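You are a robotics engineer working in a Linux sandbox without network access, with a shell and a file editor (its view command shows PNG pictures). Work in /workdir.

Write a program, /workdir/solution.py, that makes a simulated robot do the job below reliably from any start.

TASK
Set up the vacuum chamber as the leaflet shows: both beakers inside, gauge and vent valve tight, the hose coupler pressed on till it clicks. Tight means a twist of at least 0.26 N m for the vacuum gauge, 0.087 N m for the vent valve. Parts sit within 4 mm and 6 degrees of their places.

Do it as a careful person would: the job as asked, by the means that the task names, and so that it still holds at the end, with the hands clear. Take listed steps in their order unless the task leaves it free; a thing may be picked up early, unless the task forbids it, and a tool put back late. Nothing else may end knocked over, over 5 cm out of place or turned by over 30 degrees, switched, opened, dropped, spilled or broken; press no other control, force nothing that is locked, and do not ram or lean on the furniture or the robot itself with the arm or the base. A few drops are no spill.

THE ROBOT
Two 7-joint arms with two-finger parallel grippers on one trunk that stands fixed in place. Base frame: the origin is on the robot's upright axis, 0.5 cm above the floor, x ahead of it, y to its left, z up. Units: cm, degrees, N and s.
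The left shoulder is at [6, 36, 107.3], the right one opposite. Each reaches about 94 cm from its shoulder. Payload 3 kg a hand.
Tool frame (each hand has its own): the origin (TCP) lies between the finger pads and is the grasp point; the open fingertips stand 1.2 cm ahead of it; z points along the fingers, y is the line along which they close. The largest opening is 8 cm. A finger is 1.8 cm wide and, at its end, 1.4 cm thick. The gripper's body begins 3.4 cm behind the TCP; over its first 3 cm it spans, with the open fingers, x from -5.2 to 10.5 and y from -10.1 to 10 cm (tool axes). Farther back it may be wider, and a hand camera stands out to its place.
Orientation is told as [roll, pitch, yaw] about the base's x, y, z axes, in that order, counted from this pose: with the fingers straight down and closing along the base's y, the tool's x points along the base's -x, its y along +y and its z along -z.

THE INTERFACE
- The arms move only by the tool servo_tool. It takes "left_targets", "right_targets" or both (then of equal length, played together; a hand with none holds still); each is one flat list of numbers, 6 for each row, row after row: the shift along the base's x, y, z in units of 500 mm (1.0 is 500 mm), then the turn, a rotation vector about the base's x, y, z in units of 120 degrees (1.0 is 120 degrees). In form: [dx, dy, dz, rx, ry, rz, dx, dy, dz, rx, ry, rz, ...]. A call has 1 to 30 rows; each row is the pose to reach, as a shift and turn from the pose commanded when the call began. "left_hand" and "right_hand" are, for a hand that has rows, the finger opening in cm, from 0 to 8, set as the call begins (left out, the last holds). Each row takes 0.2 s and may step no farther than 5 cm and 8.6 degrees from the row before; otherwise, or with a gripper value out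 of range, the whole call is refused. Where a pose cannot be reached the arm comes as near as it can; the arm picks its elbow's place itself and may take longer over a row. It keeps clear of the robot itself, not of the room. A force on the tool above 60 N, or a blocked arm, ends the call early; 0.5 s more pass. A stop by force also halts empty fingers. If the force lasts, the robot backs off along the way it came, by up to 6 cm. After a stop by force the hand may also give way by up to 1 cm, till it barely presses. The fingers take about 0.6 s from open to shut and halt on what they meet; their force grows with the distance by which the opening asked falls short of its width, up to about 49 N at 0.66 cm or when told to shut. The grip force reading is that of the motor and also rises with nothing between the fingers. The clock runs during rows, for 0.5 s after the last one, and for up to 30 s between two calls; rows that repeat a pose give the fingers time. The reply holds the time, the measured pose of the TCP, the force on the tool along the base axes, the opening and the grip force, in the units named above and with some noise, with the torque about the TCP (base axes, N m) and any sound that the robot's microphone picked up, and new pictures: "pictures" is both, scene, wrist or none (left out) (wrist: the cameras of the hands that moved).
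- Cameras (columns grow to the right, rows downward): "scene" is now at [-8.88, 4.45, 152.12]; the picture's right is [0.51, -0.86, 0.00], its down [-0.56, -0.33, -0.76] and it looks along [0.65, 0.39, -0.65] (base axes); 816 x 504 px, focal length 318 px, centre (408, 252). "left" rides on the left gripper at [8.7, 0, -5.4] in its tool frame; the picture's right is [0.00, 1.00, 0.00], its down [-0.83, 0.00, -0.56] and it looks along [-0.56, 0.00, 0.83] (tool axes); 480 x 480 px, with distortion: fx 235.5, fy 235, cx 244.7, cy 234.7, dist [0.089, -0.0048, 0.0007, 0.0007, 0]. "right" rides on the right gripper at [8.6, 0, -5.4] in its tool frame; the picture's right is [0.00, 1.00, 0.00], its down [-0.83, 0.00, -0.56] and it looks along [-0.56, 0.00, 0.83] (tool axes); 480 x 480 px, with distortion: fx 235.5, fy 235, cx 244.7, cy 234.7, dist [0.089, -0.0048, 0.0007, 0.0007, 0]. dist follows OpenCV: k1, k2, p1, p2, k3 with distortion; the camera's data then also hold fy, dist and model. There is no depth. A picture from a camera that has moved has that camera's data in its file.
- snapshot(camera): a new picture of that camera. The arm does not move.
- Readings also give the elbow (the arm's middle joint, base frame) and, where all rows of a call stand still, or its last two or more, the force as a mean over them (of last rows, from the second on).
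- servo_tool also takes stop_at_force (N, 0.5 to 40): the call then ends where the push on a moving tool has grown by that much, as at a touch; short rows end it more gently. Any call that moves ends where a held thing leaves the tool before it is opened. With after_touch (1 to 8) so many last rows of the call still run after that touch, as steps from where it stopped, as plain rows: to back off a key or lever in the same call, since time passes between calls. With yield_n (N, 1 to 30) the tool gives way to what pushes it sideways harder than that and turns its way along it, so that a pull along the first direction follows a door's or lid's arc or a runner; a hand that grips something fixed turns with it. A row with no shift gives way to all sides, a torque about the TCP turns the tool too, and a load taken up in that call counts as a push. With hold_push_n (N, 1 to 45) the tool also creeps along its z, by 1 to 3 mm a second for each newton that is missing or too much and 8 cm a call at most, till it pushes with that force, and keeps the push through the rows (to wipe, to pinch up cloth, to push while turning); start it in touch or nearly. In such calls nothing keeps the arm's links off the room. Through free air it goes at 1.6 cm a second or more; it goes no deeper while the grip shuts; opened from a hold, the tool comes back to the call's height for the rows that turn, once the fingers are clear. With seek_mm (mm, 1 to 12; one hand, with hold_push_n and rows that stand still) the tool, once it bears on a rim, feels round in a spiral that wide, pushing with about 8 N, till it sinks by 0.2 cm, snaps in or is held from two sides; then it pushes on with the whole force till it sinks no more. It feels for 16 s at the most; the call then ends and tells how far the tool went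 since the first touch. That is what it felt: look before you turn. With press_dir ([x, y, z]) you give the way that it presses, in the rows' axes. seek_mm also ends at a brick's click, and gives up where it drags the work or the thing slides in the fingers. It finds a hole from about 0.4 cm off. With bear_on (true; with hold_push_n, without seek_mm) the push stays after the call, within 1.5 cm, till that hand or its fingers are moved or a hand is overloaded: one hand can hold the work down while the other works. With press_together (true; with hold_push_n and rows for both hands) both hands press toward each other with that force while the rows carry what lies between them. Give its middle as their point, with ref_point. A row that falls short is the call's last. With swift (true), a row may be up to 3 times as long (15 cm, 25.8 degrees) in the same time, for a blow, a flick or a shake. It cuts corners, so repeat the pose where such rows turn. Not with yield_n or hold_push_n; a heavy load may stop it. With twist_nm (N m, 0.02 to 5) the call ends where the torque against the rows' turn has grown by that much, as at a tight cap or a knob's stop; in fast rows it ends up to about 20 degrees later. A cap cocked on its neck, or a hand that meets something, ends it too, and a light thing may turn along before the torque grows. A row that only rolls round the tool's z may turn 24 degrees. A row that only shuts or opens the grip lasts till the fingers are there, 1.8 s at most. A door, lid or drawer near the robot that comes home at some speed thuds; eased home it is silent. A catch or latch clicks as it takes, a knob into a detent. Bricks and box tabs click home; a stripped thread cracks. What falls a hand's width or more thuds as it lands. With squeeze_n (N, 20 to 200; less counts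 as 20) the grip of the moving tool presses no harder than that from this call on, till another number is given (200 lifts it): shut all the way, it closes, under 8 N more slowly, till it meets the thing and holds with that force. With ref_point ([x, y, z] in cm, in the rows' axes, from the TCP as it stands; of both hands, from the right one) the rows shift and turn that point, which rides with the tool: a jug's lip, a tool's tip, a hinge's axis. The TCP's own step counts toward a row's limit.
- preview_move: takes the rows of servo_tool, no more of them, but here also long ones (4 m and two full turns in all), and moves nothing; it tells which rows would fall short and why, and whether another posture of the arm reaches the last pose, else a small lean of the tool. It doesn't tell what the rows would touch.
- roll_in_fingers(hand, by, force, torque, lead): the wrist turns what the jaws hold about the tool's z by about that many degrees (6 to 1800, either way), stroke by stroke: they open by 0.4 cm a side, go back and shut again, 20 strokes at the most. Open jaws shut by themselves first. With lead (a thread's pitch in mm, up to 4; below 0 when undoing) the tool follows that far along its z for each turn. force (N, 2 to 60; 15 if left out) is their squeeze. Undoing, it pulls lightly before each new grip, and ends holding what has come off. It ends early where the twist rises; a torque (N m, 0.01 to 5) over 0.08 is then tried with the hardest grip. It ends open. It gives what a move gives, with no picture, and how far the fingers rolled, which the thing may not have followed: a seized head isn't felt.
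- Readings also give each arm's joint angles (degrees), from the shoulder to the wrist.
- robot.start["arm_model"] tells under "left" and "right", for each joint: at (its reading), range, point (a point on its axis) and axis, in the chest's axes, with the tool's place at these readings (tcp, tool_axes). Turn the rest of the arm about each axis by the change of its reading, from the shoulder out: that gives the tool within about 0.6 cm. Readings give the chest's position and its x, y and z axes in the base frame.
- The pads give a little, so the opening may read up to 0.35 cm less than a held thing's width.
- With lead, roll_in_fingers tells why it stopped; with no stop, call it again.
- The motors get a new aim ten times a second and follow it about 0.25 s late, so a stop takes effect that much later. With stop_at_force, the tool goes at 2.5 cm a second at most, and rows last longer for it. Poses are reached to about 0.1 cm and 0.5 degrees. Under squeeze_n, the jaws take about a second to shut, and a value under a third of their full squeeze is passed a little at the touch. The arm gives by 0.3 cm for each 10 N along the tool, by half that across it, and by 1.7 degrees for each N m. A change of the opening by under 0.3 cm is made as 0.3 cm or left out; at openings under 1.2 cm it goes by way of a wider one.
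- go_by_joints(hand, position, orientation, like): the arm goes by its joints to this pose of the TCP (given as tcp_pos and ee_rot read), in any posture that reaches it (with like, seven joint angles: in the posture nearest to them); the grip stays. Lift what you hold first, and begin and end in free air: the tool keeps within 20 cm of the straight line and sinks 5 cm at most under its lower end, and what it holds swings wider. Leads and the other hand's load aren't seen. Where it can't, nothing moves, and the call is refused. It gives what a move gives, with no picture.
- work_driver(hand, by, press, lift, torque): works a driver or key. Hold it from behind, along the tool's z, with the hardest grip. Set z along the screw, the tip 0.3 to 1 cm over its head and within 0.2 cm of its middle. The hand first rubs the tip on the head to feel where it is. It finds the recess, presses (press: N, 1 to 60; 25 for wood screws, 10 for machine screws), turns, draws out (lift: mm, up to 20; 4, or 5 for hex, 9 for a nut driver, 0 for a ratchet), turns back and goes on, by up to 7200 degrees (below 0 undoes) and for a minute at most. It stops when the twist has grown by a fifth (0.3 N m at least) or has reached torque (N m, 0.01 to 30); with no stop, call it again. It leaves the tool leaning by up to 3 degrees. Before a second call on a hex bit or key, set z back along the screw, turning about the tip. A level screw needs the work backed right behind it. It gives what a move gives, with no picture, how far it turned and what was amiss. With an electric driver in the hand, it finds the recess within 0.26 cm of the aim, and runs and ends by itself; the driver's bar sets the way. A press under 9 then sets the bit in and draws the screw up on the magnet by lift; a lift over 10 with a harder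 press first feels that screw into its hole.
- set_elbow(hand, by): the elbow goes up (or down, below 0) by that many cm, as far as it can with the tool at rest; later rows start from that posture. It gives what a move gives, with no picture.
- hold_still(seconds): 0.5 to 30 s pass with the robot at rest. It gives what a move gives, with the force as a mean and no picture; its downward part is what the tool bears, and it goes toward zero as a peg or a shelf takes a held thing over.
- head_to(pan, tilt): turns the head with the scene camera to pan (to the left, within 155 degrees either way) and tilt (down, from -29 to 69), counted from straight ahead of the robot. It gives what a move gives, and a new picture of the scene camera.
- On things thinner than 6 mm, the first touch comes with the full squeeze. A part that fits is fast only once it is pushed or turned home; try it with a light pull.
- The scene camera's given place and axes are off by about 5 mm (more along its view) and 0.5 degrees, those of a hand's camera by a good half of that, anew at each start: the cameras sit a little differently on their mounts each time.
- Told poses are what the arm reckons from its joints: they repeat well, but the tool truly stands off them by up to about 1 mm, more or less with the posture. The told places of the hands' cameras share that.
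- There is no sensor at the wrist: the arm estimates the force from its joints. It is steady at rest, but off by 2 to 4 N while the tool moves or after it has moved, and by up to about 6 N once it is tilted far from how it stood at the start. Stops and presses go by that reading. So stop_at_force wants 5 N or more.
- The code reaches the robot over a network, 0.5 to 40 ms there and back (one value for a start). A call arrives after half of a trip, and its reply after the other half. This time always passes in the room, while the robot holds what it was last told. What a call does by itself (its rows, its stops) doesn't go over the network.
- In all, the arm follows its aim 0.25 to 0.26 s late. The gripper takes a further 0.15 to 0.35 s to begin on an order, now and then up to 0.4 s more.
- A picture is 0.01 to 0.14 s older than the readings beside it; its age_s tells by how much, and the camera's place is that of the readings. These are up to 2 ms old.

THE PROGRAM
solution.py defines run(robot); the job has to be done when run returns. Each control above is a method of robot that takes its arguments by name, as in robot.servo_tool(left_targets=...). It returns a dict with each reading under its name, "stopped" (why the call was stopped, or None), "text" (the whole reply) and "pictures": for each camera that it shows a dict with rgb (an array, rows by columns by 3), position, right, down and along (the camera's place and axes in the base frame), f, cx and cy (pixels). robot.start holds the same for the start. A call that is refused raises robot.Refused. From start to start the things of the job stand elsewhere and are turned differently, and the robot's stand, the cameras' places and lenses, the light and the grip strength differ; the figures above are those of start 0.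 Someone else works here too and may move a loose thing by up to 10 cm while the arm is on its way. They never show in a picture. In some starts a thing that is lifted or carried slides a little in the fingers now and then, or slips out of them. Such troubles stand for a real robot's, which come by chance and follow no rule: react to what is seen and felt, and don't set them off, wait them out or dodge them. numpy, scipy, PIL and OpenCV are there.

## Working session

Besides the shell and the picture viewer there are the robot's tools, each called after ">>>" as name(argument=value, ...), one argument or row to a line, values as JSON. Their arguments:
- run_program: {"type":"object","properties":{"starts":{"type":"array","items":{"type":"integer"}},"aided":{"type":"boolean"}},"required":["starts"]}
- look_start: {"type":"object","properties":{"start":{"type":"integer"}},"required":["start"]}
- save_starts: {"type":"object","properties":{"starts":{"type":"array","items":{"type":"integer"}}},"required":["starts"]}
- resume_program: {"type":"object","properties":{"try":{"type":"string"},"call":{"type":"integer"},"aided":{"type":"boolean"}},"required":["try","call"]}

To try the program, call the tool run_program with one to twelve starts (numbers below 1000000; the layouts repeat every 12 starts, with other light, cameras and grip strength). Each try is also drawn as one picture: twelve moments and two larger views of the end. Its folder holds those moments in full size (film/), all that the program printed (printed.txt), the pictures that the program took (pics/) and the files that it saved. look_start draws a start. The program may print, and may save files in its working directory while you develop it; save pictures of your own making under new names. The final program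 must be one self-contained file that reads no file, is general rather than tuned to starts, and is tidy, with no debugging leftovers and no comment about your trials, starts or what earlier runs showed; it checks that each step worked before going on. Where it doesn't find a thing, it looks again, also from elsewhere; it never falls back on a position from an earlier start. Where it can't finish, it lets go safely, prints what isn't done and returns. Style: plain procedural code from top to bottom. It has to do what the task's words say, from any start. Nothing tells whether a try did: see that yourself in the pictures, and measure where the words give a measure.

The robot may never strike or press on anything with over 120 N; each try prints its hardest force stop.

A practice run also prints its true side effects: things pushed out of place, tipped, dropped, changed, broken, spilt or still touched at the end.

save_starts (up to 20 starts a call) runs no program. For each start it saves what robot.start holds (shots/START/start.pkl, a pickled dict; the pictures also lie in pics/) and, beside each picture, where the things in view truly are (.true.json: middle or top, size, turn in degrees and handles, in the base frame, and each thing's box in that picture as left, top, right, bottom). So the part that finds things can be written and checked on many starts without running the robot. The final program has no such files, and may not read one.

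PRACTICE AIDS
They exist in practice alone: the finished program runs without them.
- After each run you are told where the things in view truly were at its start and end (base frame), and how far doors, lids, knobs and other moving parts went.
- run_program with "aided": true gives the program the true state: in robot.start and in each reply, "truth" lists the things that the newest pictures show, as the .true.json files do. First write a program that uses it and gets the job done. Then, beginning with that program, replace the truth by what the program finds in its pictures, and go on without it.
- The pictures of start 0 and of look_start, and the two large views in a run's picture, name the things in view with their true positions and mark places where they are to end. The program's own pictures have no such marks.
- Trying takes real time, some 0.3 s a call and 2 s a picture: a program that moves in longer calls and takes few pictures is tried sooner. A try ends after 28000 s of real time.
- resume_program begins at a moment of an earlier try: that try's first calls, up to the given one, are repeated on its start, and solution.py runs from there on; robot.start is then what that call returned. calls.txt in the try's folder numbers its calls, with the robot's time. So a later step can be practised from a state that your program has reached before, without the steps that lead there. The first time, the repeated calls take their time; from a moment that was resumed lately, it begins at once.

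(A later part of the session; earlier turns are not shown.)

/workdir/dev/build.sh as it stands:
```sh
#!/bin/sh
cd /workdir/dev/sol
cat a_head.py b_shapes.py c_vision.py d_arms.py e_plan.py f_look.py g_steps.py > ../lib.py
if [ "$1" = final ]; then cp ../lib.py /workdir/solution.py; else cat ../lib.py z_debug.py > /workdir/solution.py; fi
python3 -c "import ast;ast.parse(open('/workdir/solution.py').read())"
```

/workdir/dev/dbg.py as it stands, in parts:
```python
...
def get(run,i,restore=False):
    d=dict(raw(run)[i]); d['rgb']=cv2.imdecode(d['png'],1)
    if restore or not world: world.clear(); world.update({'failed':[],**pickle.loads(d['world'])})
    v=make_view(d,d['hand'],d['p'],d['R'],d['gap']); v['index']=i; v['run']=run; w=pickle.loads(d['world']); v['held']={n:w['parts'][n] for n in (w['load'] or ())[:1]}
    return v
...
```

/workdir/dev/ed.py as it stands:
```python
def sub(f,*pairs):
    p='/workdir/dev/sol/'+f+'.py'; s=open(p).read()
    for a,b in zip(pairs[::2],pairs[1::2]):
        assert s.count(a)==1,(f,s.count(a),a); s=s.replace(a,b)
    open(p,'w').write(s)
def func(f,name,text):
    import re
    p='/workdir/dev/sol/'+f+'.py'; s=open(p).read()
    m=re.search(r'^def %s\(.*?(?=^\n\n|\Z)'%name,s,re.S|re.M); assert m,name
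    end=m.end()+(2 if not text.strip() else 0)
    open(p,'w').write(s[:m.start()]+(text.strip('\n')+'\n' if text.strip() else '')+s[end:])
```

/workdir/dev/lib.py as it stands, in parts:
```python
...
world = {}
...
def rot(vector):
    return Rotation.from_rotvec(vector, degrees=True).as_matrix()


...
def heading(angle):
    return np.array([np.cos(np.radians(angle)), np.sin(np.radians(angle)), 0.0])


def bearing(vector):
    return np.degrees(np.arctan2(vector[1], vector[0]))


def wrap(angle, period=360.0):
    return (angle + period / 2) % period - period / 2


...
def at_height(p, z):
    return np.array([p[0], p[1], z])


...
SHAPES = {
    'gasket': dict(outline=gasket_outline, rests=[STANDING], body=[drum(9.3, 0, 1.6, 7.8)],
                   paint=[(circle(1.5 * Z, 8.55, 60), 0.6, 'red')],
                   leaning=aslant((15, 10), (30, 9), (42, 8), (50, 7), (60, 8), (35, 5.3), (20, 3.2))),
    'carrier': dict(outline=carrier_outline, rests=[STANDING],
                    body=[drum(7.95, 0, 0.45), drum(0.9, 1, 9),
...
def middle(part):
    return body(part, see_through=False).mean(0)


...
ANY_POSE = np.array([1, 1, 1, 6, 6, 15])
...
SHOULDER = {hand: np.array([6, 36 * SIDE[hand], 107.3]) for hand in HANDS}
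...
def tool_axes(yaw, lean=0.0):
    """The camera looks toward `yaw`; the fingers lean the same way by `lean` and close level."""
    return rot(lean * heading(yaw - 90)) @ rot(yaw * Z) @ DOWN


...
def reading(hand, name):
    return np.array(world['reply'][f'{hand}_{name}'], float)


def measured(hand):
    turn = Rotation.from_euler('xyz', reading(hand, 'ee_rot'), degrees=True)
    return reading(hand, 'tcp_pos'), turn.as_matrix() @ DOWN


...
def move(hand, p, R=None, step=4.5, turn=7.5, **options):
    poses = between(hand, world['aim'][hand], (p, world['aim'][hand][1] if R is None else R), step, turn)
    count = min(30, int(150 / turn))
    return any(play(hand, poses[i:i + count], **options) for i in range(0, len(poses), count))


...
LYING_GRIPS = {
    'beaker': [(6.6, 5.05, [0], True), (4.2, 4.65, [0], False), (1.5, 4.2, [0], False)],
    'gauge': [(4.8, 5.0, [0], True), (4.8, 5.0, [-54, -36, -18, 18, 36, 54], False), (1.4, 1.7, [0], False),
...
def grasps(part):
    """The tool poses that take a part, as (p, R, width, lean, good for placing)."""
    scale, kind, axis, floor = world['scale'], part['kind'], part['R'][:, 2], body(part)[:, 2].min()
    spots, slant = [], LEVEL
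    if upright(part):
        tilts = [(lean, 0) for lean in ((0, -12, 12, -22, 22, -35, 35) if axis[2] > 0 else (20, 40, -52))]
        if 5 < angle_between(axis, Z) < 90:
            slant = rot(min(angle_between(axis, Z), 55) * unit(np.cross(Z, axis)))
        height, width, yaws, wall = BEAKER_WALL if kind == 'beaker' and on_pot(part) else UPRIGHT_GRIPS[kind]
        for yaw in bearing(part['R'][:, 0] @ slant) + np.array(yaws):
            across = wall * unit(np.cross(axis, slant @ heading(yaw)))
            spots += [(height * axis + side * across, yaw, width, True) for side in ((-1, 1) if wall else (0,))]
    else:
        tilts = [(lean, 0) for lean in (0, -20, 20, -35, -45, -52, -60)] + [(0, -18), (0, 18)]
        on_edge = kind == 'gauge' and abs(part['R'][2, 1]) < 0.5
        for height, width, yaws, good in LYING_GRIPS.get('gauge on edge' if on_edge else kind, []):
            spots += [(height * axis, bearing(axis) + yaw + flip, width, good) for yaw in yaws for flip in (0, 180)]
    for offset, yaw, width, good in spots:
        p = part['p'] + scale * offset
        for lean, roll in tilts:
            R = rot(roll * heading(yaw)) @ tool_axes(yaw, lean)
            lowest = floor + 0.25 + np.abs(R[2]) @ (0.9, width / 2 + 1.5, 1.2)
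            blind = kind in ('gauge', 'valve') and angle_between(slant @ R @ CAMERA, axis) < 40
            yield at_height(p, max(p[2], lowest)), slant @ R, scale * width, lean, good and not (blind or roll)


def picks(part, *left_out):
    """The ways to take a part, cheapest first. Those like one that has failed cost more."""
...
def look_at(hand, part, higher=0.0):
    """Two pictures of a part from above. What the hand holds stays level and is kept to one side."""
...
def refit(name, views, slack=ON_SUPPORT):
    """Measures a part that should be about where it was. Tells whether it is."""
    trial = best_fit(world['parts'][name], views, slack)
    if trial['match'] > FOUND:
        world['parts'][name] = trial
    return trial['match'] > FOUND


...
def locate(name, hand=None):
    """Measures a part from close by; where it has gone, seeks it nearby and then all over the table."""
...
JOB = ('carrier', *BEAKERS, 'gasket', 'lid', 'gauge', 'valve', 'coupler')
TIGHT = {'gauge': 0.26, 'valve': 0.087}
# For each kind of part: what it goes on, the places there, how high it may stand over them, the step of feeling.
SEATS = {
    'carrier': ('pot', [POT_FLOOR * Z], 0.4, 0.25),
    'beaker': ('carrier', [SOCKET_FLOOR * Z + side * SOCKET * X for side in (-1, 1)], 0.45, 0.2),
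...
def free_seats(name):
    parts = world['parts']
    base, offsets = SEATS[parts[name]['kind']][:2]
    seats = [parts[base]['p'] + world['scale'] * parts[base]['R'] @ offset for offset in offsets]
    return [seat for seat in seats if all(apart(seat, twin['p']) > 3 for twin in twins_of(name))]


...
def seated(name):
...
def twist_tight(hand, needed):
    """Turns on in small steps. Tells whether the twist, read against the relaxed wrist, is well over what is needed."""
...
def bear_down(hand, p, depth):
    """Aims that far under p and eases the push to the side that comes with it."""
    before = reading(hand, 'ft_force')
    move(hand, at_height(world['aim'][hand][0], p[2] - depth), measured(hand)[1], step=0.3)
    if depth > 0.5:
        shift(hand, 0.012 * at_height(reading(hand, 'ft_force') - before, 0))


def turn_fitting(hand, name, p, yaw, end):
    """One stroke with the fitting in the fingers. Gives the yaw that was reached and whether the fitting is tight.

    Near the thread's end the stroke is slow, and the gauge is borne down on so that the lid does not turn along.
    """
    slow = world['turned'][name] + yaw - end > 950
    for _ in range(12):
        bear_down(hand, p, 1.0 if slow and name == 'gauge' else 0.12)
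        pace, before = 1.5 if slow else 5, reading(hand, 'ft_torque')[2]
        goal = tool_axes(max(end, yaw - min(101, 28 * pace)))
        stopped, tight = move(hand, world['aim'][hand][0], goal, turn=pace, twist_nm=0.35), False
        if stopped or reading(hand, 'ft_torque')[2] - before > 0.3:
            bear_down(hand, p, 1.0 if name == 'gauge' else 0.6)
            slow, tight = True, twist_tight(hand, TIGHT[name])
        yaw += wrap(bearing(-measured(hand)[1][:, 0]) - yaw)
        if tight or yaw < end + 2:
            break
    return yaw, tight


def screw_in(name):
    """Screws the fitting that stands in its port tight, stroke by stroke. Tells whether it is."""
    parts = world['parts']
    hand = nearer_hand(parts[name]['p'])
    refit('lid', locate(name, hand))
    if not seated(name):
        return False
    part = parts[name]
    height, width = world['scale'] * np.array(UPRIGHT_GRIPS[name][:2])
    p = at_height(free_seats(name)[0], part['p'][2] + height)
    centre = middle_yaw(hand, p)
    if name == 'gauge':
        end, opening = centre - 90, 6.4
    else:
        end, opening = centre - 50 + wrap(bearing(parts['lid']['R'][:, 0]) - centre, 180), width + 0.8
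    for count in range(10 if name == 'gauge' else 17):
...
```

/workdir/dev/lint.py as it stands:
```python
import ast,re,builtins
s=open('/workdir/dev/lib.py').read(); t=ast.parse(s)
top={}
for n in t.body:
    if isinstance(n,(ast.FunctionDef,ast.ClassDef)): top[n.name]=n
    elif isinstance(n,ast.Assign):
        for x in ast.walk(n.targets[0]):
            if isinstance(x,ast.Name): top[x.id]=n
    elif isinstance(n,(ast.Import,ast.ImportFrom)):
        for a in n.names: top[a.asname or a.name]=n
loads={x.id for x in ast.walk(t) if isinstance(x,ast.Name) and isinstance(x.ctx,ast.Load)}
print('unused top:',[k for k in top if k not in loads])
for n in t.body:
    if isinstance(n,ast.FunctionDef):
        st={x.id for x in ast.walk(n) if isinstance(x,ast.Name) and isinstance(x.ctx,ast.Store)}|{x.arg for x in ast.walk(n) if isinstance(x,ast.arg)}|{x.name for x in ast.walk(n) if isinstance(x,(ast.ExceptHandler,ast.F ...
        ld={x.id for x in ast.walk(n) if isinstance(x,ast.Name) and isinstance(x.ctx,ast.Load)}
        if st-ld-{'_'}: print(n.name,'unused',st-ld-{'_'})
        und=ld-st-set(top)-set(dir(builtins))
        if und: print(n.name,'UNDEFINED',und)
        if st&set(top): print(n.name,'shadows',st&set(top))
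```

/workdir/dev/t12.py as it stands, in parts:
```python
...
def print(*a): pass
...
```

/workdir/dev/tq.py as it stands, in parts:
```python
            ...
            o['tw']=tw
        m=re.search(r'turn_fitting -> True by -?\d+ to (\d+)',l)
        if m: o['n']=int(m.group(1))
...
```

```bash
cd /workdir/dev; cat > e14.py <<'E'
from ed import *
func('g_steps','turn_fitting','''
def turn_fitting(hand, name, p, yaw, end):
    """One stroke with the fitting in the fingers. Gives the yaw that was reached and whether the fitting is tight.

    Near the thread's end the stroke is slow, and the hand bears down so that lid and pot do not turn along.
    """
    slow, (depth, slow_pace) = world['turned'][name] + yaw - end > 950, LAST_STROKES[name]
    for _ in range(14):
        bear_down(hand, p, depth if slow else 0.12)
        pace, before = slow_pace if slow else 5, reading(hand, 'ft_torque')[2]
        goal = tool_axes(max(end, yaw - min(101, 28 * pace)))
        stopped, tight = move(hand, world['aim'][hand][0], goal, turn=pace, twist_nm=0.35), False
        if stopped or reading(hand, 'ft_torque')[2] - before > (0.2 if slow else 0.3):
            bear_down(hand, p, depth)
            slow, tight = True, twist_tight(hand, TIGHT[name])
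        yaw += wrap(bearing(-measured(hand)[1][:, 0]) - yaw)
        if tight or yaw < end + 2:
            break
    return yaw, tight


def in_port(name, hand):
    """Measures a fitting and the lid, which may have moved along with it. Tells whether the fitting is seated."""
    parts = world['parts']
    views = look_at(hand, parts[name])
    if not (refit(name, views, ANY_POSE) and refit('lid', views)):
        locate('lid', hand)
        parts[name]['p'] = at_height(free_seats(name)[0], parts[name]['p'][2])
        locate(name, hand)
    return seated(name)
''')
sub('g_steps',"""    refit('lid', locate(name, hand))
    if not seated(name):
        return False
    part = parts[name]""","""    if not in_port(name, hand):
        return False
    part = parts[name]""","""    refit('lid', locate(name, hand))
    return tight and seated(name)
""","""    return in_port(name, hand) and tight
""","""TIGHT = {'gauge': 0.26, 'valve': 0.087}
""","""TIGHT = {'gauge': 0.26, 'valve': 0.087}
# Near a thread's end: how far under the fitting the hand aims, and its turn for each row.
LAST_STROKES = {'gauge': (1.3, 1.5), 'valve': (0.8, 1.0)}
""")
E
python3 e14.py; ./build.sh; python3 lint.py; cat > t19.py <<'E'
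from dbg import *
v=get('034:8406',40,True); parts=world['parts']; print(world['installed'],parts['pot']['p'],world['edge'][:,0].max())
for n in list(parts):
    if n not in('pot','second beaker'): del parts[n]
parts['pot']['p']=at_height(np.array([60,-10]),parts['pot']['p'][2]); world['hose']=[]
kind=sys.argv[1]; R0,h=SHAPES[kind]['rests'][int(sys.argv[2])]
for d in range(80,96,2):
    row=''
    for a in range(0,360,15):
        t=dict(name='second beaker',kind=kind,p=0*Z,R=rot((a-15)*Z)@R0); t['p']=at_height(SHOULDER['left']+d*heading(-15)-middle(t),world['table']+h)
        parts['second beaker']=t; row+='%2d'%min(9,len(picks(t)))
    print(d,row)
E
python3 t19.py beaker 1; ls ../runs/033_start8406/pics | grep png | tail -40 | head -12
```

```text
unused top: ['run']
['carrier'] [76.02  7.11 74.03] 101.73
80  9 9 9 9 9 9 6 9 7 7 6 9 9 9 9 9 9 9 6 9 7 7 6 9
82  6 9 9 9 9 6 6 6 5 4 3 9 6 9 9 9 9 6 6 6 4 4 4 9
84  5 9 9 9 5 4 6 4 1 2 3 9 5 9 9 9 6 4 6 4 1 2 3 9
86  3 4 9 3 0 0 0 0 0 0 1 5 3 5 9 4 0 0 0 0 0 0 1 4
88  0 1 3 0 0 0 0 0 0 0 0 1 1 1 4 0 0 0 0 0 0 0 0 1
90  1 0 0 0 0 0 0 0 0 0 0 0 1 0 0 0 0 0 0 0 0 0 0 0
92  0 0 0 0 0 0 0 0 0 0 0 0 0 0 0 0 0 0 0 0 0 0 0 0
94  0 0 0 0 0 0 0 0 0 0 0 0 0 0 0 0 0 0 0 0 0 0 0 0
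152_left.png
155_left.png
157_left.png
160_left.png
162_left.png
168_left.png
173_left.png
176_left.png
186_left.png
189_left.png
191_left.png
193_left.png
```

```bash
cd /workdir/dev; cp lib.py lib_keep.py; sed -i 's/ + \[(0, -18), (0, 18)\]/ + [(lean, roll) for lean in (0, -30) for roll in (-26, -15, 15, 26)]/' lib.py; python3 t19.py beaker 1; sed -i "s/(4.2, 4.65, \[0\], False), (1.5, 4.2, \[0\], False)/(4.2, 4.65, [0], False), (1.5, 4.2, [0,-30,30], False), (6.6,5.05,[-25,25],False)/" lib.py;  python3 t19.py beaker 1; cp lib_keep.py lib.py; cd ../runs/033_start8406/pics; python3 -c "
import cv2,numpy as np,glob
f=sorted(glob.glob('*_left.png'))[-2:]
cv2.imwrite('/workdir/pics/m.png',np.hstack([cv2.imread(x) for x in f]))"
```

```text
['carrier'] [76.02  7.11 74.03] 101.73
80  9 9 9 9 9 9 9 9 9 9 9 9 9 9 9 9 9 9 9 9 9 9 9 9
82  9 9 9 9 9 9 9 9 7 7 5 9 9 9 9 9 9 9 9 9 6 7 6 9
84  9 9 9 9 9 9 6 9 3 4 3 9 9 9 9 9 9 9 6 9 4 4 3 9
86  7 7 9 7 3 4 6 4 1 1 1 6 7 8 9 8 3 4 6 4 1 1 1 5
88  2 3 4 1 0 0 0 0 0 0 0 1 3 2 5 1 0 0 0 0 0 0 0 2
90  1 0 0 0 0 0 0 0 0 0 0 0 1 0 0 0 0 0 0 0 0 0 0 0
92  0 0 0 0 0 0 0 0 0 0 0 0 0 0 0 0 0 0 0 0 0 0 0 0
94  0 0 0 0 0 0 0 0 0 0 0 0 0 0 0 0 0 0 0 0 0 0 0 0
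['carrier'] [76.02  7.11 74.03] 101.73
80  9 9 9 9 9 9 9 9 9 9 9 9 9 9 9 9 9 9 9 9 9 9 9 9
82  9 9 9 9 9 9 9 9 9 9 9 9 9 9 9 9 9 9 9 9 9 9 9 9
84  9 9 9 9 9 9 9 9 9 9 9 9 9 9 9 9 9 9 9 9 9 9 9 9
86  9 9 9 9 9 9 6 6 3 4 6 9 9 9 9 9 9 8 6 6 3 7 6 9
88  6 8 8 5 1 0 0 0 0 0 3 4 7 9 9 3 1 0 0 0 0 3 3 5
90  2 0 0 0 0 0 0 0 0 0 0 0 1 0 0 0 0 0 0 0 0 0 0 0
92  0 0 0 0 0 0 0 0 0 0 0 0 0 0 0 0 0 0 0 0 0 0 0 0
94  0 0 0 0 0 0 0 0 0 0 0 0 0 0 0 0 0 0 0 0 0 0 0 0
```

View /workdir/pics/m.png

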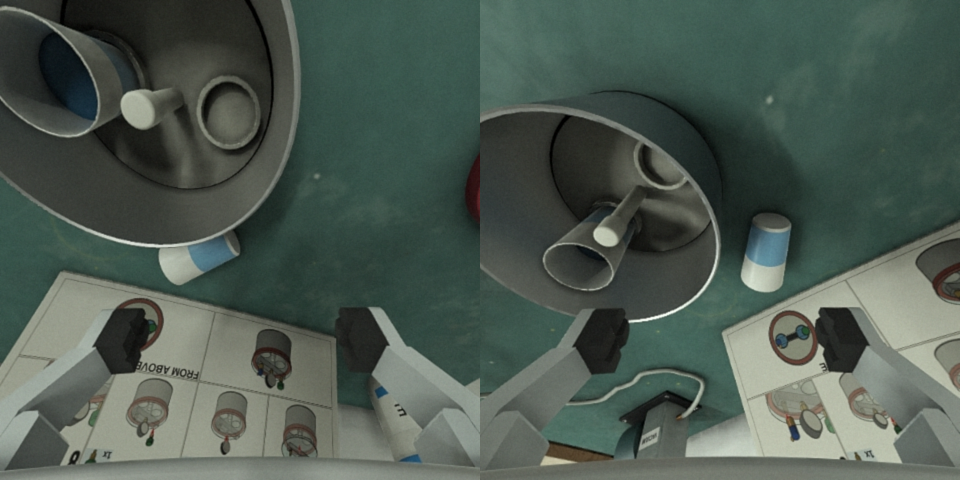

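```bash
cd /workdir/dev; ls; wc -l sol/*.py; cat build.sh; grep -n "(0, -18)" sol/*.py
```

```text
after.py
base.py
bench.py
build.sh
cal7.pkl
calib.py
cb.py
dbg.py
e1.py
e10.py
e11.py
e12.py
e13.py
e14.py
e2.py
e3.py
e4.py
e5.py
e6.py
e7.py
e8.py
e9.py
ed.py
fails
final_033.py
fit0.py
gk.py
hb.py
held.pkl
lg
lib.py
lib_keep.py
lint.py
loads018.pkl
meas.py
meas2.py
mont.py
off.py
slides.py
slips.py
smoke.py
sol
sol_018
sol_bak21
sol_bak28
sol_bak31
sol_bak32
state.py
t1.py
t10.py
t11.py
t12.out
t12.py
t13.py
t14.py
t15.py
t16.py
t17.py
t18.py
t19.py
t2.py
t3.py
t4.py
t5.py
t6.py
t7.py
t8.py
t9.py
tab1.py
td.py
tq.py
tr
v1.py
v2.py
v3.py
vb.py
vb2.py
vs.py
worlds.pkl
worlds_old.pkl
zoom.py
   86 sol/a_head.py
  255 sol/b_shapes.py
  311 sol/c_vision.py
  197 sol/d_arms.py
  233 sol/e_plan.py
  188 sol/f_look.py
  531 sol/g_steps.py
   99 sol/z_debug.py
 1900 total
#!/bin/sh
cd /workdir/dev/sol
cat a_head.py b_shapes.py c_vision.py d_arms.py e_plan.py f_look.py g_steps.py > ../lib.py
if [ "$1" = final ]; then cp ../lib.py /workdir/solution.py; else cat ../lib.py z_debug.py > /workdir/solution.py; fi
python3 -c "import ast;ast.parse(open('/workdir/solution.py').read())"
sol/e_plan.py:99:        tilts = [(lean, 0) for lean in (0, -20, 20, -35, -45, -52, -60)] + [(0, -18), (0, 18)]
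```

```bash
cd /workdir/dev; cat sol/g_steps.py
```

```text
# ---------------------------------------------------------------- taking and setting down

FEELING = ((0, 0), (1, 0), (-1, 0), (0, 1), (0, -1), (2, 0), (-2, 0), (1, 1), (-1, -1), (1, -1), (-1, 1))


def take(plan, views):
    """Closes the fingers on a part, after a last look from just above it."""
    hand, name, parts = plan['hand'], plan['name'], world['parts']
    before = dict(parts[name])
    world['failed'].append(plan['grasp'])
    use(hand)
    travel(hand, *plan['hover'], plan['opening'])
    view, trial = picture(hand), dict(before)
    fit([trial], [view], TOUCH_UP, (10, 6, 4, 2))
    if trial['match'] < 0.33 or length(middle(trial) - middle(before)) > 0.5:
        raise Setback(f'the {name} has moved')
    refit(name, views + [view], TOUCH_UP)
    p, R = compose(pose_of(parts[name]), relative(pose_of(before), plan['grasp']))
    if correct(hand, at_height(p, max(p[2], plan['grasp'][0][2] - 0.05)), R, step=0.4, stop_at_force=10):
        raise Setback(f'the fingers met something beside the {name}')
    grip(hand, name, plan['width'])
    world['failed'].pop()
    world['load'], world['width'] = (name, relative(measured(hand), pose_of(parts[name]))), plan['width']
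    world['riders'] = {other: relative(measured(hand), pose_of(parts[other])) for other in riders_on(name)}


def riders_on(name):
    """The beakers that go along with the named part."""
    parts = world['parts']
    return [other for other in BEAKERS if name == 'carrier' and apart(middle(parts[other]), parts[name]['p']) < 8]


def grip(hand, name, width):
    stay(hand, 8, opening=0, squeeze_n=SQUEEZE.get(name.split()[-1], 200))
    if not max(width - 0.55, width / 2 - 0.15) < reading(hand, 'finger_gap') < width + 0.3:
        stay(hand, 4, opening=width + 1)
        raise Setback(f'the fingers did not close on the {name}')


def let_go(hand):
    for name, hold in world['riders'].items():
        world['parts'][name]['p'], world['parts'][name]['R'] = compose(measured(hand), hold)
    world.update(load=None, riders={})
    stay(hand, 5, opening=min(reading(hand, 'finger_gap') + 1.1, 8))
    shift(hand, 4 * Z, step=1.0)


def tool_for(p, R):
    """The tool's pose that gives the held part this pose."""
    return compose((p, R), relative(world['load'][1], (0 * Z, LEVEL)))


def touch_down(hand, p, R):
    """Lowers the held part over a place till it is borne. Gives how high it then stands over that place."""
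    part = world['parts'][world['load'][0]]
    correct(hand, *tool_for(at_height(p, part['p'][2]), R), step=0.5)
    if part['p'][2] - p[2] < 2.5 or not shift(hand, (p[2] + 2 - part['p'][2]) * Z, step=0.5, stop_at_force=9):
        shift(hand, (p[2] - 0.9 - part['p'][2]) * Z, step=0.15, stop_at_force=7)
    if part['p'][2] - p[2] < 0.9:
        move(hand, at_height(world['aim'][hand][0], measured(hand)[0][2] - 0.25), step=0.2)
    return part['p'][2] - p[2]


def insert(hand, p, R, tolerance, feel):
    """Lowers the held part into its seat, feeling around where it lands too high. Tells whether it is down."""
    name, across = world['load'][0], unit(at_height(world['aim'][hand][1][:, 1], 0))
    places, heights = [p + feel * (a * np.cross(Z, across) + b * across) for a, b in FEELING], []
    for place in places:
        if touch_down(hand, place, R) > tolerance and name == 'lid':
            measure_load(picture(hand))
        heights.append(world['parts'][name]['p'][2] - p[2])
        if heights[-1] < tolerance:
            return True
        shift(hand, 1.2 * Z, step=0.5)
    return min(heights) < tolerance + 0.12 and touch_down(hand, places[np.argmin(heights)], R) < tolerance + 0.15


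def carry(plan, base=None):
    """Carries the held part over its goal. Gives the goal, measured anew where it belongs to a base."""
    hand, name, parts = plan['hand'], plan['name'], world['parts']
    p, R = plan['goal']
    from_pot = at_height(middle(parts[name]) - parts['pot']['p'], 0)
    if name == 'lid' and 17 < length(from_pot) < 19.8:
        shift(hand, (19.8 - length(from_pot)) * unit(from_pot) + 2 * Z, step=0.5)
    shift(hand, 2 * Z, step=0.5)
    below = obstacles(name)
    below = below[apart(below, p) < footprint(parts[name]) + 1.5]
    hover = (max(below[:, 2].max(initial=0) - p[2], 0.5) + 2) * Z
    if base:
        offset, (tool_p, tool_R) = relative(pose_of(parts[base]), (p, R)), plan['release']
        views = [look_from(hand, tool_p + beside(hand, tool_p, tool_R) + hover + 4 * Z, tool_R)]
        measure_load(views[0])
        if not refit(base, views):
            views = locate(base, hand)
        p = compose(pose_of(parts[base]), offset)[0]
    travel(hand, *tool_for(p + hover, R))
    view = picture(hand)
    measure_load(view)
    if base:
        if not refit(base, views + [view], TOUCH_UP):
            locate(base, hand)
            travel(hand, *tool_for(compose(pose_of(parts[base]), offset)[0] + hover, R))
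        p = compose(pose_of(parts[base]), offset)[0]
    correct(hand, *tool_for(p + hover, R), step=0.5, turn=4)
    return p, R


def plan_rest(name, ways, away_from=None):
    """Plans to rest a part on a free place of the table from where it can be brought to its seat.

    A valve that stands on its knob is let go so far tipped that it falls on its side.
    """
    part, next_hands, plans = world['parts'][name], placing_hands(name), []
    for rest in TIPPING_OVER * bool(part['R'][2, 2] < -0.7) + SHAPES[part['kind']]['rests']:
        for hand in sorted({way['hand'] for way in ways}):
            goals = resting_goals(part, rest, hand, next_hands, away_from)
            plans += transfers(name, [way for way in ways if way['hand'] == hand], goals)
        if plans:
            break
    return sorted(plans, key=lambda plan: plan['total'])


def set_down(plan):
    hand, name = plan['hand'], plan['name']
    if touch_down(hand, *carry(plan)) > 2:
        world['blocked'].append(middle(world['parts'][name]))
        raise Setback(f'the {name} met something on the table')
    let_go(hand)
    world['parts'][name]['p'], world['parts'][name]['R'] = plan['goal']


def put_aside(name, views, away_from=None):
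    """Moves a part to a free place of the table. Tells whether there was a way."""
    world['awkward'].append(dict(world['parts'][name]))
    plan = first_in_reach(plan_rest(name, picks(world['parts'][name]), away_from))
    if plan:
        take(plan, views)
        set_down(plan)
    return bool(plan)


def recover():
    """After a setback: sets down what the hand still holds, and raises the hand."""
    hand = world['hand']
    for _ in range(4):
        try:
            if world['load'] and world['load'][0] != 'pot':
                name, part = world['load'][0], world['parts'][world['load'][0]]
                ways = [dict(hand=hand, grasp=measured(hand), width=float(reading(hand, 'finger_gap')), cost=0)]
                as_it_is = part['R'], (part['p'][2] - body(part)[:, 2].min()) / world['scale']
                plans = plan_rest(name, ways) or transfers(name, ways, resting_goals(part, as_it_is, hand, HANDS))
                if plans:
                    travel(hand, *tool_for(plans[0]['goal'][0] + 3 * Z, plans[0]['goal'][1]))
                shift(hand, (world['table'] - 1.5 - body(part)[:, 2].min()) * Z, step=0.3, stop_at_force=8)
            let_go(hand)
            return
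        except Setback:
            continue


# ---------------------------------------------------------------- the steps of the job

JOB = ('carrier', *BEAKERS, 'gasket', 'lid', 'gauge', 'valve', 'coupler')
TIGHT = {'gauge': 0.26, 'valve': 0.087}
# Near a thread's end: how far under the fitting the hand aims, and its turn for each row.
LAST_STROKES = {'gauge': (1.3, 1.5), 'valve': (0.8, 1.0)}
# For each kind of part: what it goes on, the places there, how high it may stand over them, the step of feeling.
SEATS = {
    'carrier': ('pot', [POT_FLOOR * Z], 0.4, 0.25),
    'beaker': ('carrier', [SOCKET_FLOOR * Z + side * SOCKET * X for side in (-1, 1)], 0.45, 0.2),
    'gasket': ('pot', [(POT_RIM - GASKET_SKIRT) * Z], 0.3, 0.18),
    'lid': ('gasket', [GASKET_SKIRT * Z], 0.3, 0.2),
    'gauge': ('lid', [(BAR_TOP - 0.55) * Z], 0.18, 0.12),
    'valve': ('lid', [(BAR_TOP - 0.65) * Z - PORT_SPACING * X], 0.18, 0.12),
    'coupler': ('lid', [NIPPLE_FOOT * Z + PORT_SPACING * X], 0.6, 0.14),
}
# For these steps: the hands that have to reach the pot, and the pot_cost that is easy and that is bearable.
POT_REACH = {'carrier': (['left'], 7, 14), 'beaker': (['left'], 4, 5), 'gasket': (HANDS, 2, 6)}


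def free_seats(name):
    parts = world['parts']
    base, offsets = SEATS[parts[name]['kind']][:2]
    seats = [parts[base]['p'] + world['scale'] * parts[base]['R'] @ offset for offset in offsets]
    return [seat for seat in seats if all(apart(seat, twin['p']) > 3 for twin in twins_of(name))]


def seat_goals(name):
    """The lid's bar goes in line with the beakers, its nipple to the right; the coupler's barb faces the pump."""
    parts, kind = world['parts'], world['parts'][name]['kind']
    if kind == 'carrier':
        spins = [(-90, 0), (90, 0)]
    elif kind == 'lid':
        spins = [(wrap(bearing(parts['first beaker']['p'] - parts['second beaker']['p']) + 90, 180) - 90, 0)]
    elif kind == 'coupler':
        spins = [(barb - 90, (wrap(barb + 20 - world['barb']) / 50) ** 2) for barb in ALL_ROUND
                 if heading(barb) @ parts['lid']['R'][:, 0] > -0.6]
    else:
        spins = [(spin, 0) for spin in ALL_ROUND]
    return [(seat, rot(spin * Z), cost) for seat in free_seats(name) for spin, cost in spins]


def plans_to_seat(name):
    return transfers(name, [pick for pick in picks(world['parts'][name]) if pick['good']], seat_goals(name))


def seated(name):
    part = world['parts'][name]
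    sideways, above = min((apart(part['p'], seat), part['p'][2] - seat[2]) for seat in free_seats(name))
    if name == 'coupler':
        return world['clicked'] and sideways < 0.8
    lean = 10 if name in TIGHT else 5 if part['kind'] == 'beaker' else 2
    leeway = 0.35 if name in ('lid', *TIGHT) else 0.5
    return sideways < leeway and -0.8 < above < 0.35 and angle_between(part['R'][:, 2], Z) < lean


def placing_hands(name):
    """The hands that are best placed to set the part into its seat."""
    points, lean = obstacles(name), 45 * (name in TIGHT)
    p = free_seats(name)[0] + UPRIGHT_GRIPS[world['parts'][name]['kind']][0] * Z
    costs = {hand: min(spot_cost(hand, p, tool_axes(yaw, lean), 4, points) for yaw in ALL_ROUND) for hand in HANDS}
    return [hand for hand in HANDS if costs[hand] <= min(costs.values()) + 1]


def loose_parts():
    return [name for name in JOB[:-1] if name not in world['installed']]


def slide_pot(freeing=None):
    """Draws the pot by its rim over the table, with what stands in it."""
    parts, views = world['parts'], locate('pot')
    check_neighbours('pot', views)
    ways, goals = picks(parts['pot']), pot_goals(freeing=freeing)
    for pick in ways if goals else []:
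        lever = np.cross(pick['grasp'][0] - parts['pot']['p'], unit(goals[0][0] - parts['pot']['p']))[2]
        pick['cost'] += abs(lever) / 2
    plan = first_in_reach(transfers('pot', ways, goals))
    if not plan:
        raise Setback('there is no way to slide the pot')
    take(plan, views)
    start = parts['pot']['p']
    try:
        if shift(plan['hand'], at_height(plan['goal'][0] - start, 0.1), step=0.5, stop_at_force=30):
            raise Setback('the pot met something')
    finally:
        parts['pot']['p'], parts['pot']['R'] = at_height(parts['pot']['p'], start[2]), LEVEL
        for name in world['installed']:
            parts[name]['p'] = parts[name]['p'] + parts['pot']['p'] - start
    let_go(plan['hand'])
    measure_stack(plan['hand'])


def push_pot(freeing):
    """Pushes the pot by its wall, with all that is on it, away from a part that lies too close to be taken."""
    parts, ways = world['parts'], []
    start, points = parts['pot']['p'], obstacles()
    for goal, _, cost in pot_goals(freeing=freeing):
        yaw, p = bearing(goal - start), start + 7.5 * Z - 10.4 * unit(goal - start)
        for hand, R in [(hand, R) for hand in HANDS for R in (tool_axes(yaw, 55), tool_axes(yaw + 180, -62))]:
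            effort = spot_cost(hand, p, R, 5, points) + posture_cost(hand, p + goal - start, R)
            ways.append((cost + effort, hand, p, R, goal - start))
    if not any(np.isfinite(way[0]) for way in ways):
        raise Setback(f'the {freeing} lies too close to the pot')
    _, hand, p, R, by = min(ways, key=lambda way: way[0])
    ahead = unit(by)
    use(hand)
    travel(hand, p - 3 * ahead, R, 5)
    move(hand, p + by + 0.7 * ahead, step=0.5, stop_at_force=30)
    for name in ['pot'] + world['installed']:
        parts[name]['p'] = parts[name]['p'] + max((measured(hand)[0] - p) @ ahead - 0.7, 0) * ahead
    shift(hand, -4 * ahead, step=1.0)
    measure_stack(hand)


def measure_stack(hand):
    """Finds the pot, and what is installed in it, again after it has moved and turned."""
    parts = world['parts']
    bases = {name: SEATS[parts[name]['kind']][0] for name in world['installed']}
    poses = {name: relative(pose_of(parts[base]), pose_of(parts[name])) for name, base in bases.items()}
    edge = 'gasket' if 'gasket' in bases else 'pot'
    R, views = parts[edge]['R'], locate(edge, hand)
    parts[edge]['R'], parts['pot']['p'] = R, at_height(parts[edge]['p'], parts['pot']['p'][2])
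    for name, base in bases.items():
        parts[name]['p'], parts[name]['R'] = compose(pose_of(parts[base]), poses[name])
        refit(name, views)


def pot_near(hands, easy, bearable):
    """Tells whether the pot is within the hands' reach. If not, slides it nearer or clears its way."""
    parts = world['parts']

    def attainable(*left_out):
        goals = pot_goals(*left_out)
        return goals[0][0] if goals else parts['pot']['p']

    now, best = pot_cost(parts['pot']['p'], hands), pot_cost(attainable(), hands)
    if now <= easy or now <= min(bearable, best + 2):
        return True
    name = min(loose_parts(), key=lambda name: pot_cost(attainable(name), hands) + footprint(parts[name]) / 4)
    if best > bearable and pot_cost(attainable(name), hands) < best - 1:
        way = (attainable(name) * 2 + parts['pot']['p']) / 3
        if put_aside(name, locate(name), way):
            return False
    if best < now - 2:
        slide_pot()
    return best >= now - 2


def make_room(name):
    """Moves aside what keeps the fingers from a part: a loose neighbour, the pot, or what is in the pot's way."""
    parts, part = world['parts'], world['parts'][name]
    gaps = {other: apart(body(parts[other]), middle(part)).min() for other in loose_parts() if other != name}
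    neighbours, ways = sorted(gaps, key=lambda other: gaps[other] + 2 * footprint(parts[other])), len(picks(part))
    for other in neighbours:
        if len(picks(part, other)) > ways and put_aside(other, locate(other), middle(part)):
            return
    if 9 < apart(middle(part), parts['pot']['p']) < 24:
        if pot_goals(freeing=name):
            (push_pot if 'gasket' in world['installed'] else slide_pot)(name)
            return
        for other in neighbours:
            goals = pot_goals(other, freeing=name)
            if goals and put_aside(other, locate(other), goals[0][0]):
                return
    if len(world['hose']) > 1:
        world['hose'] = world['hose'][:1]  # Away from the coupler, the hose is limp and may be brushed aside.
    elif not any(put_aside(other, locate(other), middle(part)) for other in neighbours if gaps[other] < 14):
        raise Setback(f'there is no way to take the {name}')


def press_home(hand):
    """Pushes the coupler straight down, ever harder, till it clicks."""
    free = reading(hand, 'ft_force') * (1, 1, 0)
    for _ in range(24):
        force = reading(hand, 'ft_force')
        if world['clicked'] or force[2] > 51:
            break
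        shift(hand, 0.008 * (force - free) * (1, 1, 0) - (0.4 if force[2] < 35 else 0.15) * Z, step=0.15)
    move(hand, *measured(hand), step=0.4)


def ease(name, views):
    """Betters matters for a part that cannot go straight to its seat. A beaker in the pot comes out on the carrier."""
    if put_aside(name, views):
        return
    if name in BEAKERS and on_pot(world['parts'][name]):
        world['installed'] = []
        name = 'carrier'
        if put_aside(name, locate(name)):
            return
    make_room(name)


def ready_for(name):
    """Tells whether all is ready for the part to be brought to its seat. If not, does something about it."""
    parts, part = world['parts'], world['parts'][name]
    if name == 'lid' and not on_pot(part) and not seated('gasket'):
        world['installed'].pop()
        return False
    for beaker in riders_on(name):
        views = locate(beaker)
        if beaker in riders_on(name) and not seated(beaker):
            ease(beaker, views)
            return False
    if name == BEAKERS[0] and not (on_pot(part) or picks(part)) and picks(parts[BEAKERS[1]]):
        parts.update({one: dict(parts[other], name=one) for one, other in (BEAKERS, BEAKERS[::-1])})
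        return False
    return part['kind'] not in POT_REACH or on_pot(part) or not upright(part) or pot_near(*POT_REACH[part['kind']])


def place_part(name):
    """One round of bringing a part to its place. Tells whether it is there."""
    if not ready_for(name):
        return False
    kind = world['parts'][name]['kind']
    base, _, tolerance, feel = SEATS[kind]
    likely = plans_to_seat(name) or picks(world['parts'][name])
    views = locate(name, likely[0]['hand'] if likely else None)
    if seated(name):
        return True
    check_neighbours(name, views)
    plan = first_in_reach(plans_to_seat(name))
    if not plan or (kind == 'lid' and not seated('gasket')):
        if ready_for(name):
            ease(name, views)
        return False
    take(plan, views)
    hand, goal = plan['hand'], carry(plan, base)
    if kind == 'lid' and not seated('gasket'):
        raise Setback('the gasket has left its seat')
    if not insert(hand, *goal, tolerance, feel):
        raise Setback(f'the {name} did not go into its place')
    if kind == 'coupler':
        press_home(hand)
    let_go(hand)
    views = locate(name, hand)
    if kind != 'gasket':
        refit(base, views, ANY_POSE if kind == 'lid' else ON_SUPPORT)
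    return seated(name)


def twist_tight(hand, needed):
    """Turns on in small steps. Tells whether the twist, read against the relaxed wrist, is well over what is needed."""
    p = world['aim'][hand][0]
    for _ in range(5):
        move(hand, p, rot(-2 * Z) @ measured(hand)[1], turn=1.1)
        loaded = reading(hand, 'ft_torque')[2]
        move(hand, p, measured(hand)[1])
        twist = loaded - reading(hand, 'ft_torque')[2]
        if not needed + 0.1 < twist < needed + 0.28:
            break
    return twist > needed + 0.1


def bear_down(hand, p, depth):
    """Aims that far under p and eases the push to the side that comes with it."""
    before = reading(hand, 'ft_force')
    move(hand, at_height(world['aim'][hand][0], p[2] - depth), measured(hand)[1], step=0.3)
    if depth > 0.5:
        shift(hand, 0.012 * at_height(reading(hand, 'ft_force') - before, 0))


def turn_fitting(hand, name, p, yaw, end):
    """One stroke with the fitting in the fingers. Gives the yaw that was reached and whether the fitting is tight.

    Near the thread's end the stroke is slow, and the hand bears down so that lid and pot do not turn along.
    """
    slow, (depth, slow_pace) = world['turned'][name] + yaw - end > 950, LAST_STROKES[name]
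    for _ in range(14):
        bear_down(hand, p, depth if slow else 0.12)
        pace, before = slow_pace if slow else 5, reading(hand, 'ft_torque')[2]
        goal = tool_axes(max(end, yaw - min(101, 28 * pace)))
        stopped, tight = move(hand, world['aim'][hand][0], goal, turn=pace, twist_nm=0.35), False
        if stopped or reading(hand, 'ft_torque')[2] - before > (0.2 if slow else 0.3):
            bear_down(hand, p, depth)
            slow, tight = True, twist_tight(hand, TIGHT[name])
        yaw += wrap(bearing(-measured(hand)[1][:, 0]) - yaw)
        if tight or yaw < end + 2:
            break
    return yaw, tight


def in_port(name, hand):
    """Measures a fitting and the lid, which may have moved along with it. Tells whether the fitting is seated."""
    parts = world['parts']
    views = look_at(hand, parts[name])
    if not (refit(name, views, ANY_POSE) and refit('lid', views)):
        locate('lid', hand)
        parts[name]['p'] = at_height(free_seats(name)[0], parts[name]['p'][2])
        locate(name, hand)
    return seated(name)


def screw_in(name):
    """Screws the fitting that stands in its port tight, stroke by stroke. Tells whether it is."""
    parts = world['parts']
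    hand = nearer_hand(parts[name]['p'])
    if not in_port(name, hand):
        return False
    part = parts[name]
    height, width = world['scale'] * np.array(UPRIGHT_GRIPS[name][:2])
    p = at_height(free_seats(name)[0], part['p'][2] + height)
    centre = middle_yaw(hand, p)
    if name == 'gauge':
        end, opening = centre - 90, 6.4
    else:
        end, opening = centre - 50 + wrap(bearing(parts['lid']['R'][:, 0]) - centre, 180), width + 0.8
    for count in range(10 if name == 'gauge' else 17):
        start = end + (20 + (bearing(part['R'][:, 0]) - end - 20) % 180 if name == 'gauge' else 100)
        if count:
            move(hand, p, tool_axes(start))
        else:
            travel(hand, p + 4 * Z, tool_axes(start), opening)
            if move(hand, p, step=0.4, stop_at_force=10):
                raise Setback(f'the fingers met something beside the {name}')
        grip(hand, name, width)
        if count == 0 or name == 'gauge':
            p = at_height((p + measured(hand)[0]) / 2, p[2])
        yaw, tight = turn_fitting(hand, name, p, start, end)
        world['turned'][name] += start - yaw
        p = p - (start - yaw) / 360 * 0.11 * Z
        part.update(p=p - height * Z, R=rot(yaw * Z))
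        move(hand, p, measured(hand)[1], step=0.3)
        stay(hand, 5, opening=opening)
        if tight:
            break
    shift(hand, 4 * Z, step=1.0)
    return in_port(name, hand) and tight


def fit_fitting(name):
    """One round of setting a fitting into its port and screwing it tight. Tells whether it is."""
    if apart(world['parts'][name]['p'], free_seats(name)[0]) > 1.5:
        world['turned'][name] = 0
    return (world['turned'][name] or place_part(name)) and screw_in(name)


def assemble():
    """Works at the first part of the job that is not installed, round after round, till none is left."""
    rounds, reason = dict.fromkeys(JOB, 0), ''
    while len(world['installed']) < len(JOB):
        name = JOB[len(world['installed'])]
        rounds[name] += 1
        if rounds[name] > 15:
            raise Unfinished(reason or f'the {name} did not come right')
        try:
            if fit_fitting(name) if name in TIGHT else place_part(name):
                world['installed'].append(name)
            reason = ''
        except Setback as setback:
            reason = str(setback)
            print('Trying again:', reason)
            recover()


def run(robot):
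    world.update(robot=robot, reply=robot.start, parts={}, installed=[], turned={}, clicked=False, load=None,
                 riders={}, hand='left', table=74.0, scale=1.0, grey={}, hose=[], blocked=[], awkward=[], failed=[])
    world.update(aim={hand: measured(hand) for hand in HANDS}, mount={hand: np.zeros(6) for hand in HANDS})
    try:
        explore()
        assemble()
        print('The chamber is set up.')
    except (Unfinished, Setback) as trouble:
        print(f'Stopped: {trouble}. Not done:', ', '.join(name for name in JOB if name not in world['installed']))
        recover()
    for hand in HANDS:
        try:
            park(hand)
        except Setback as trouble:
            print(f'The {hand} hand is not back at its side: {trouble}.')
```

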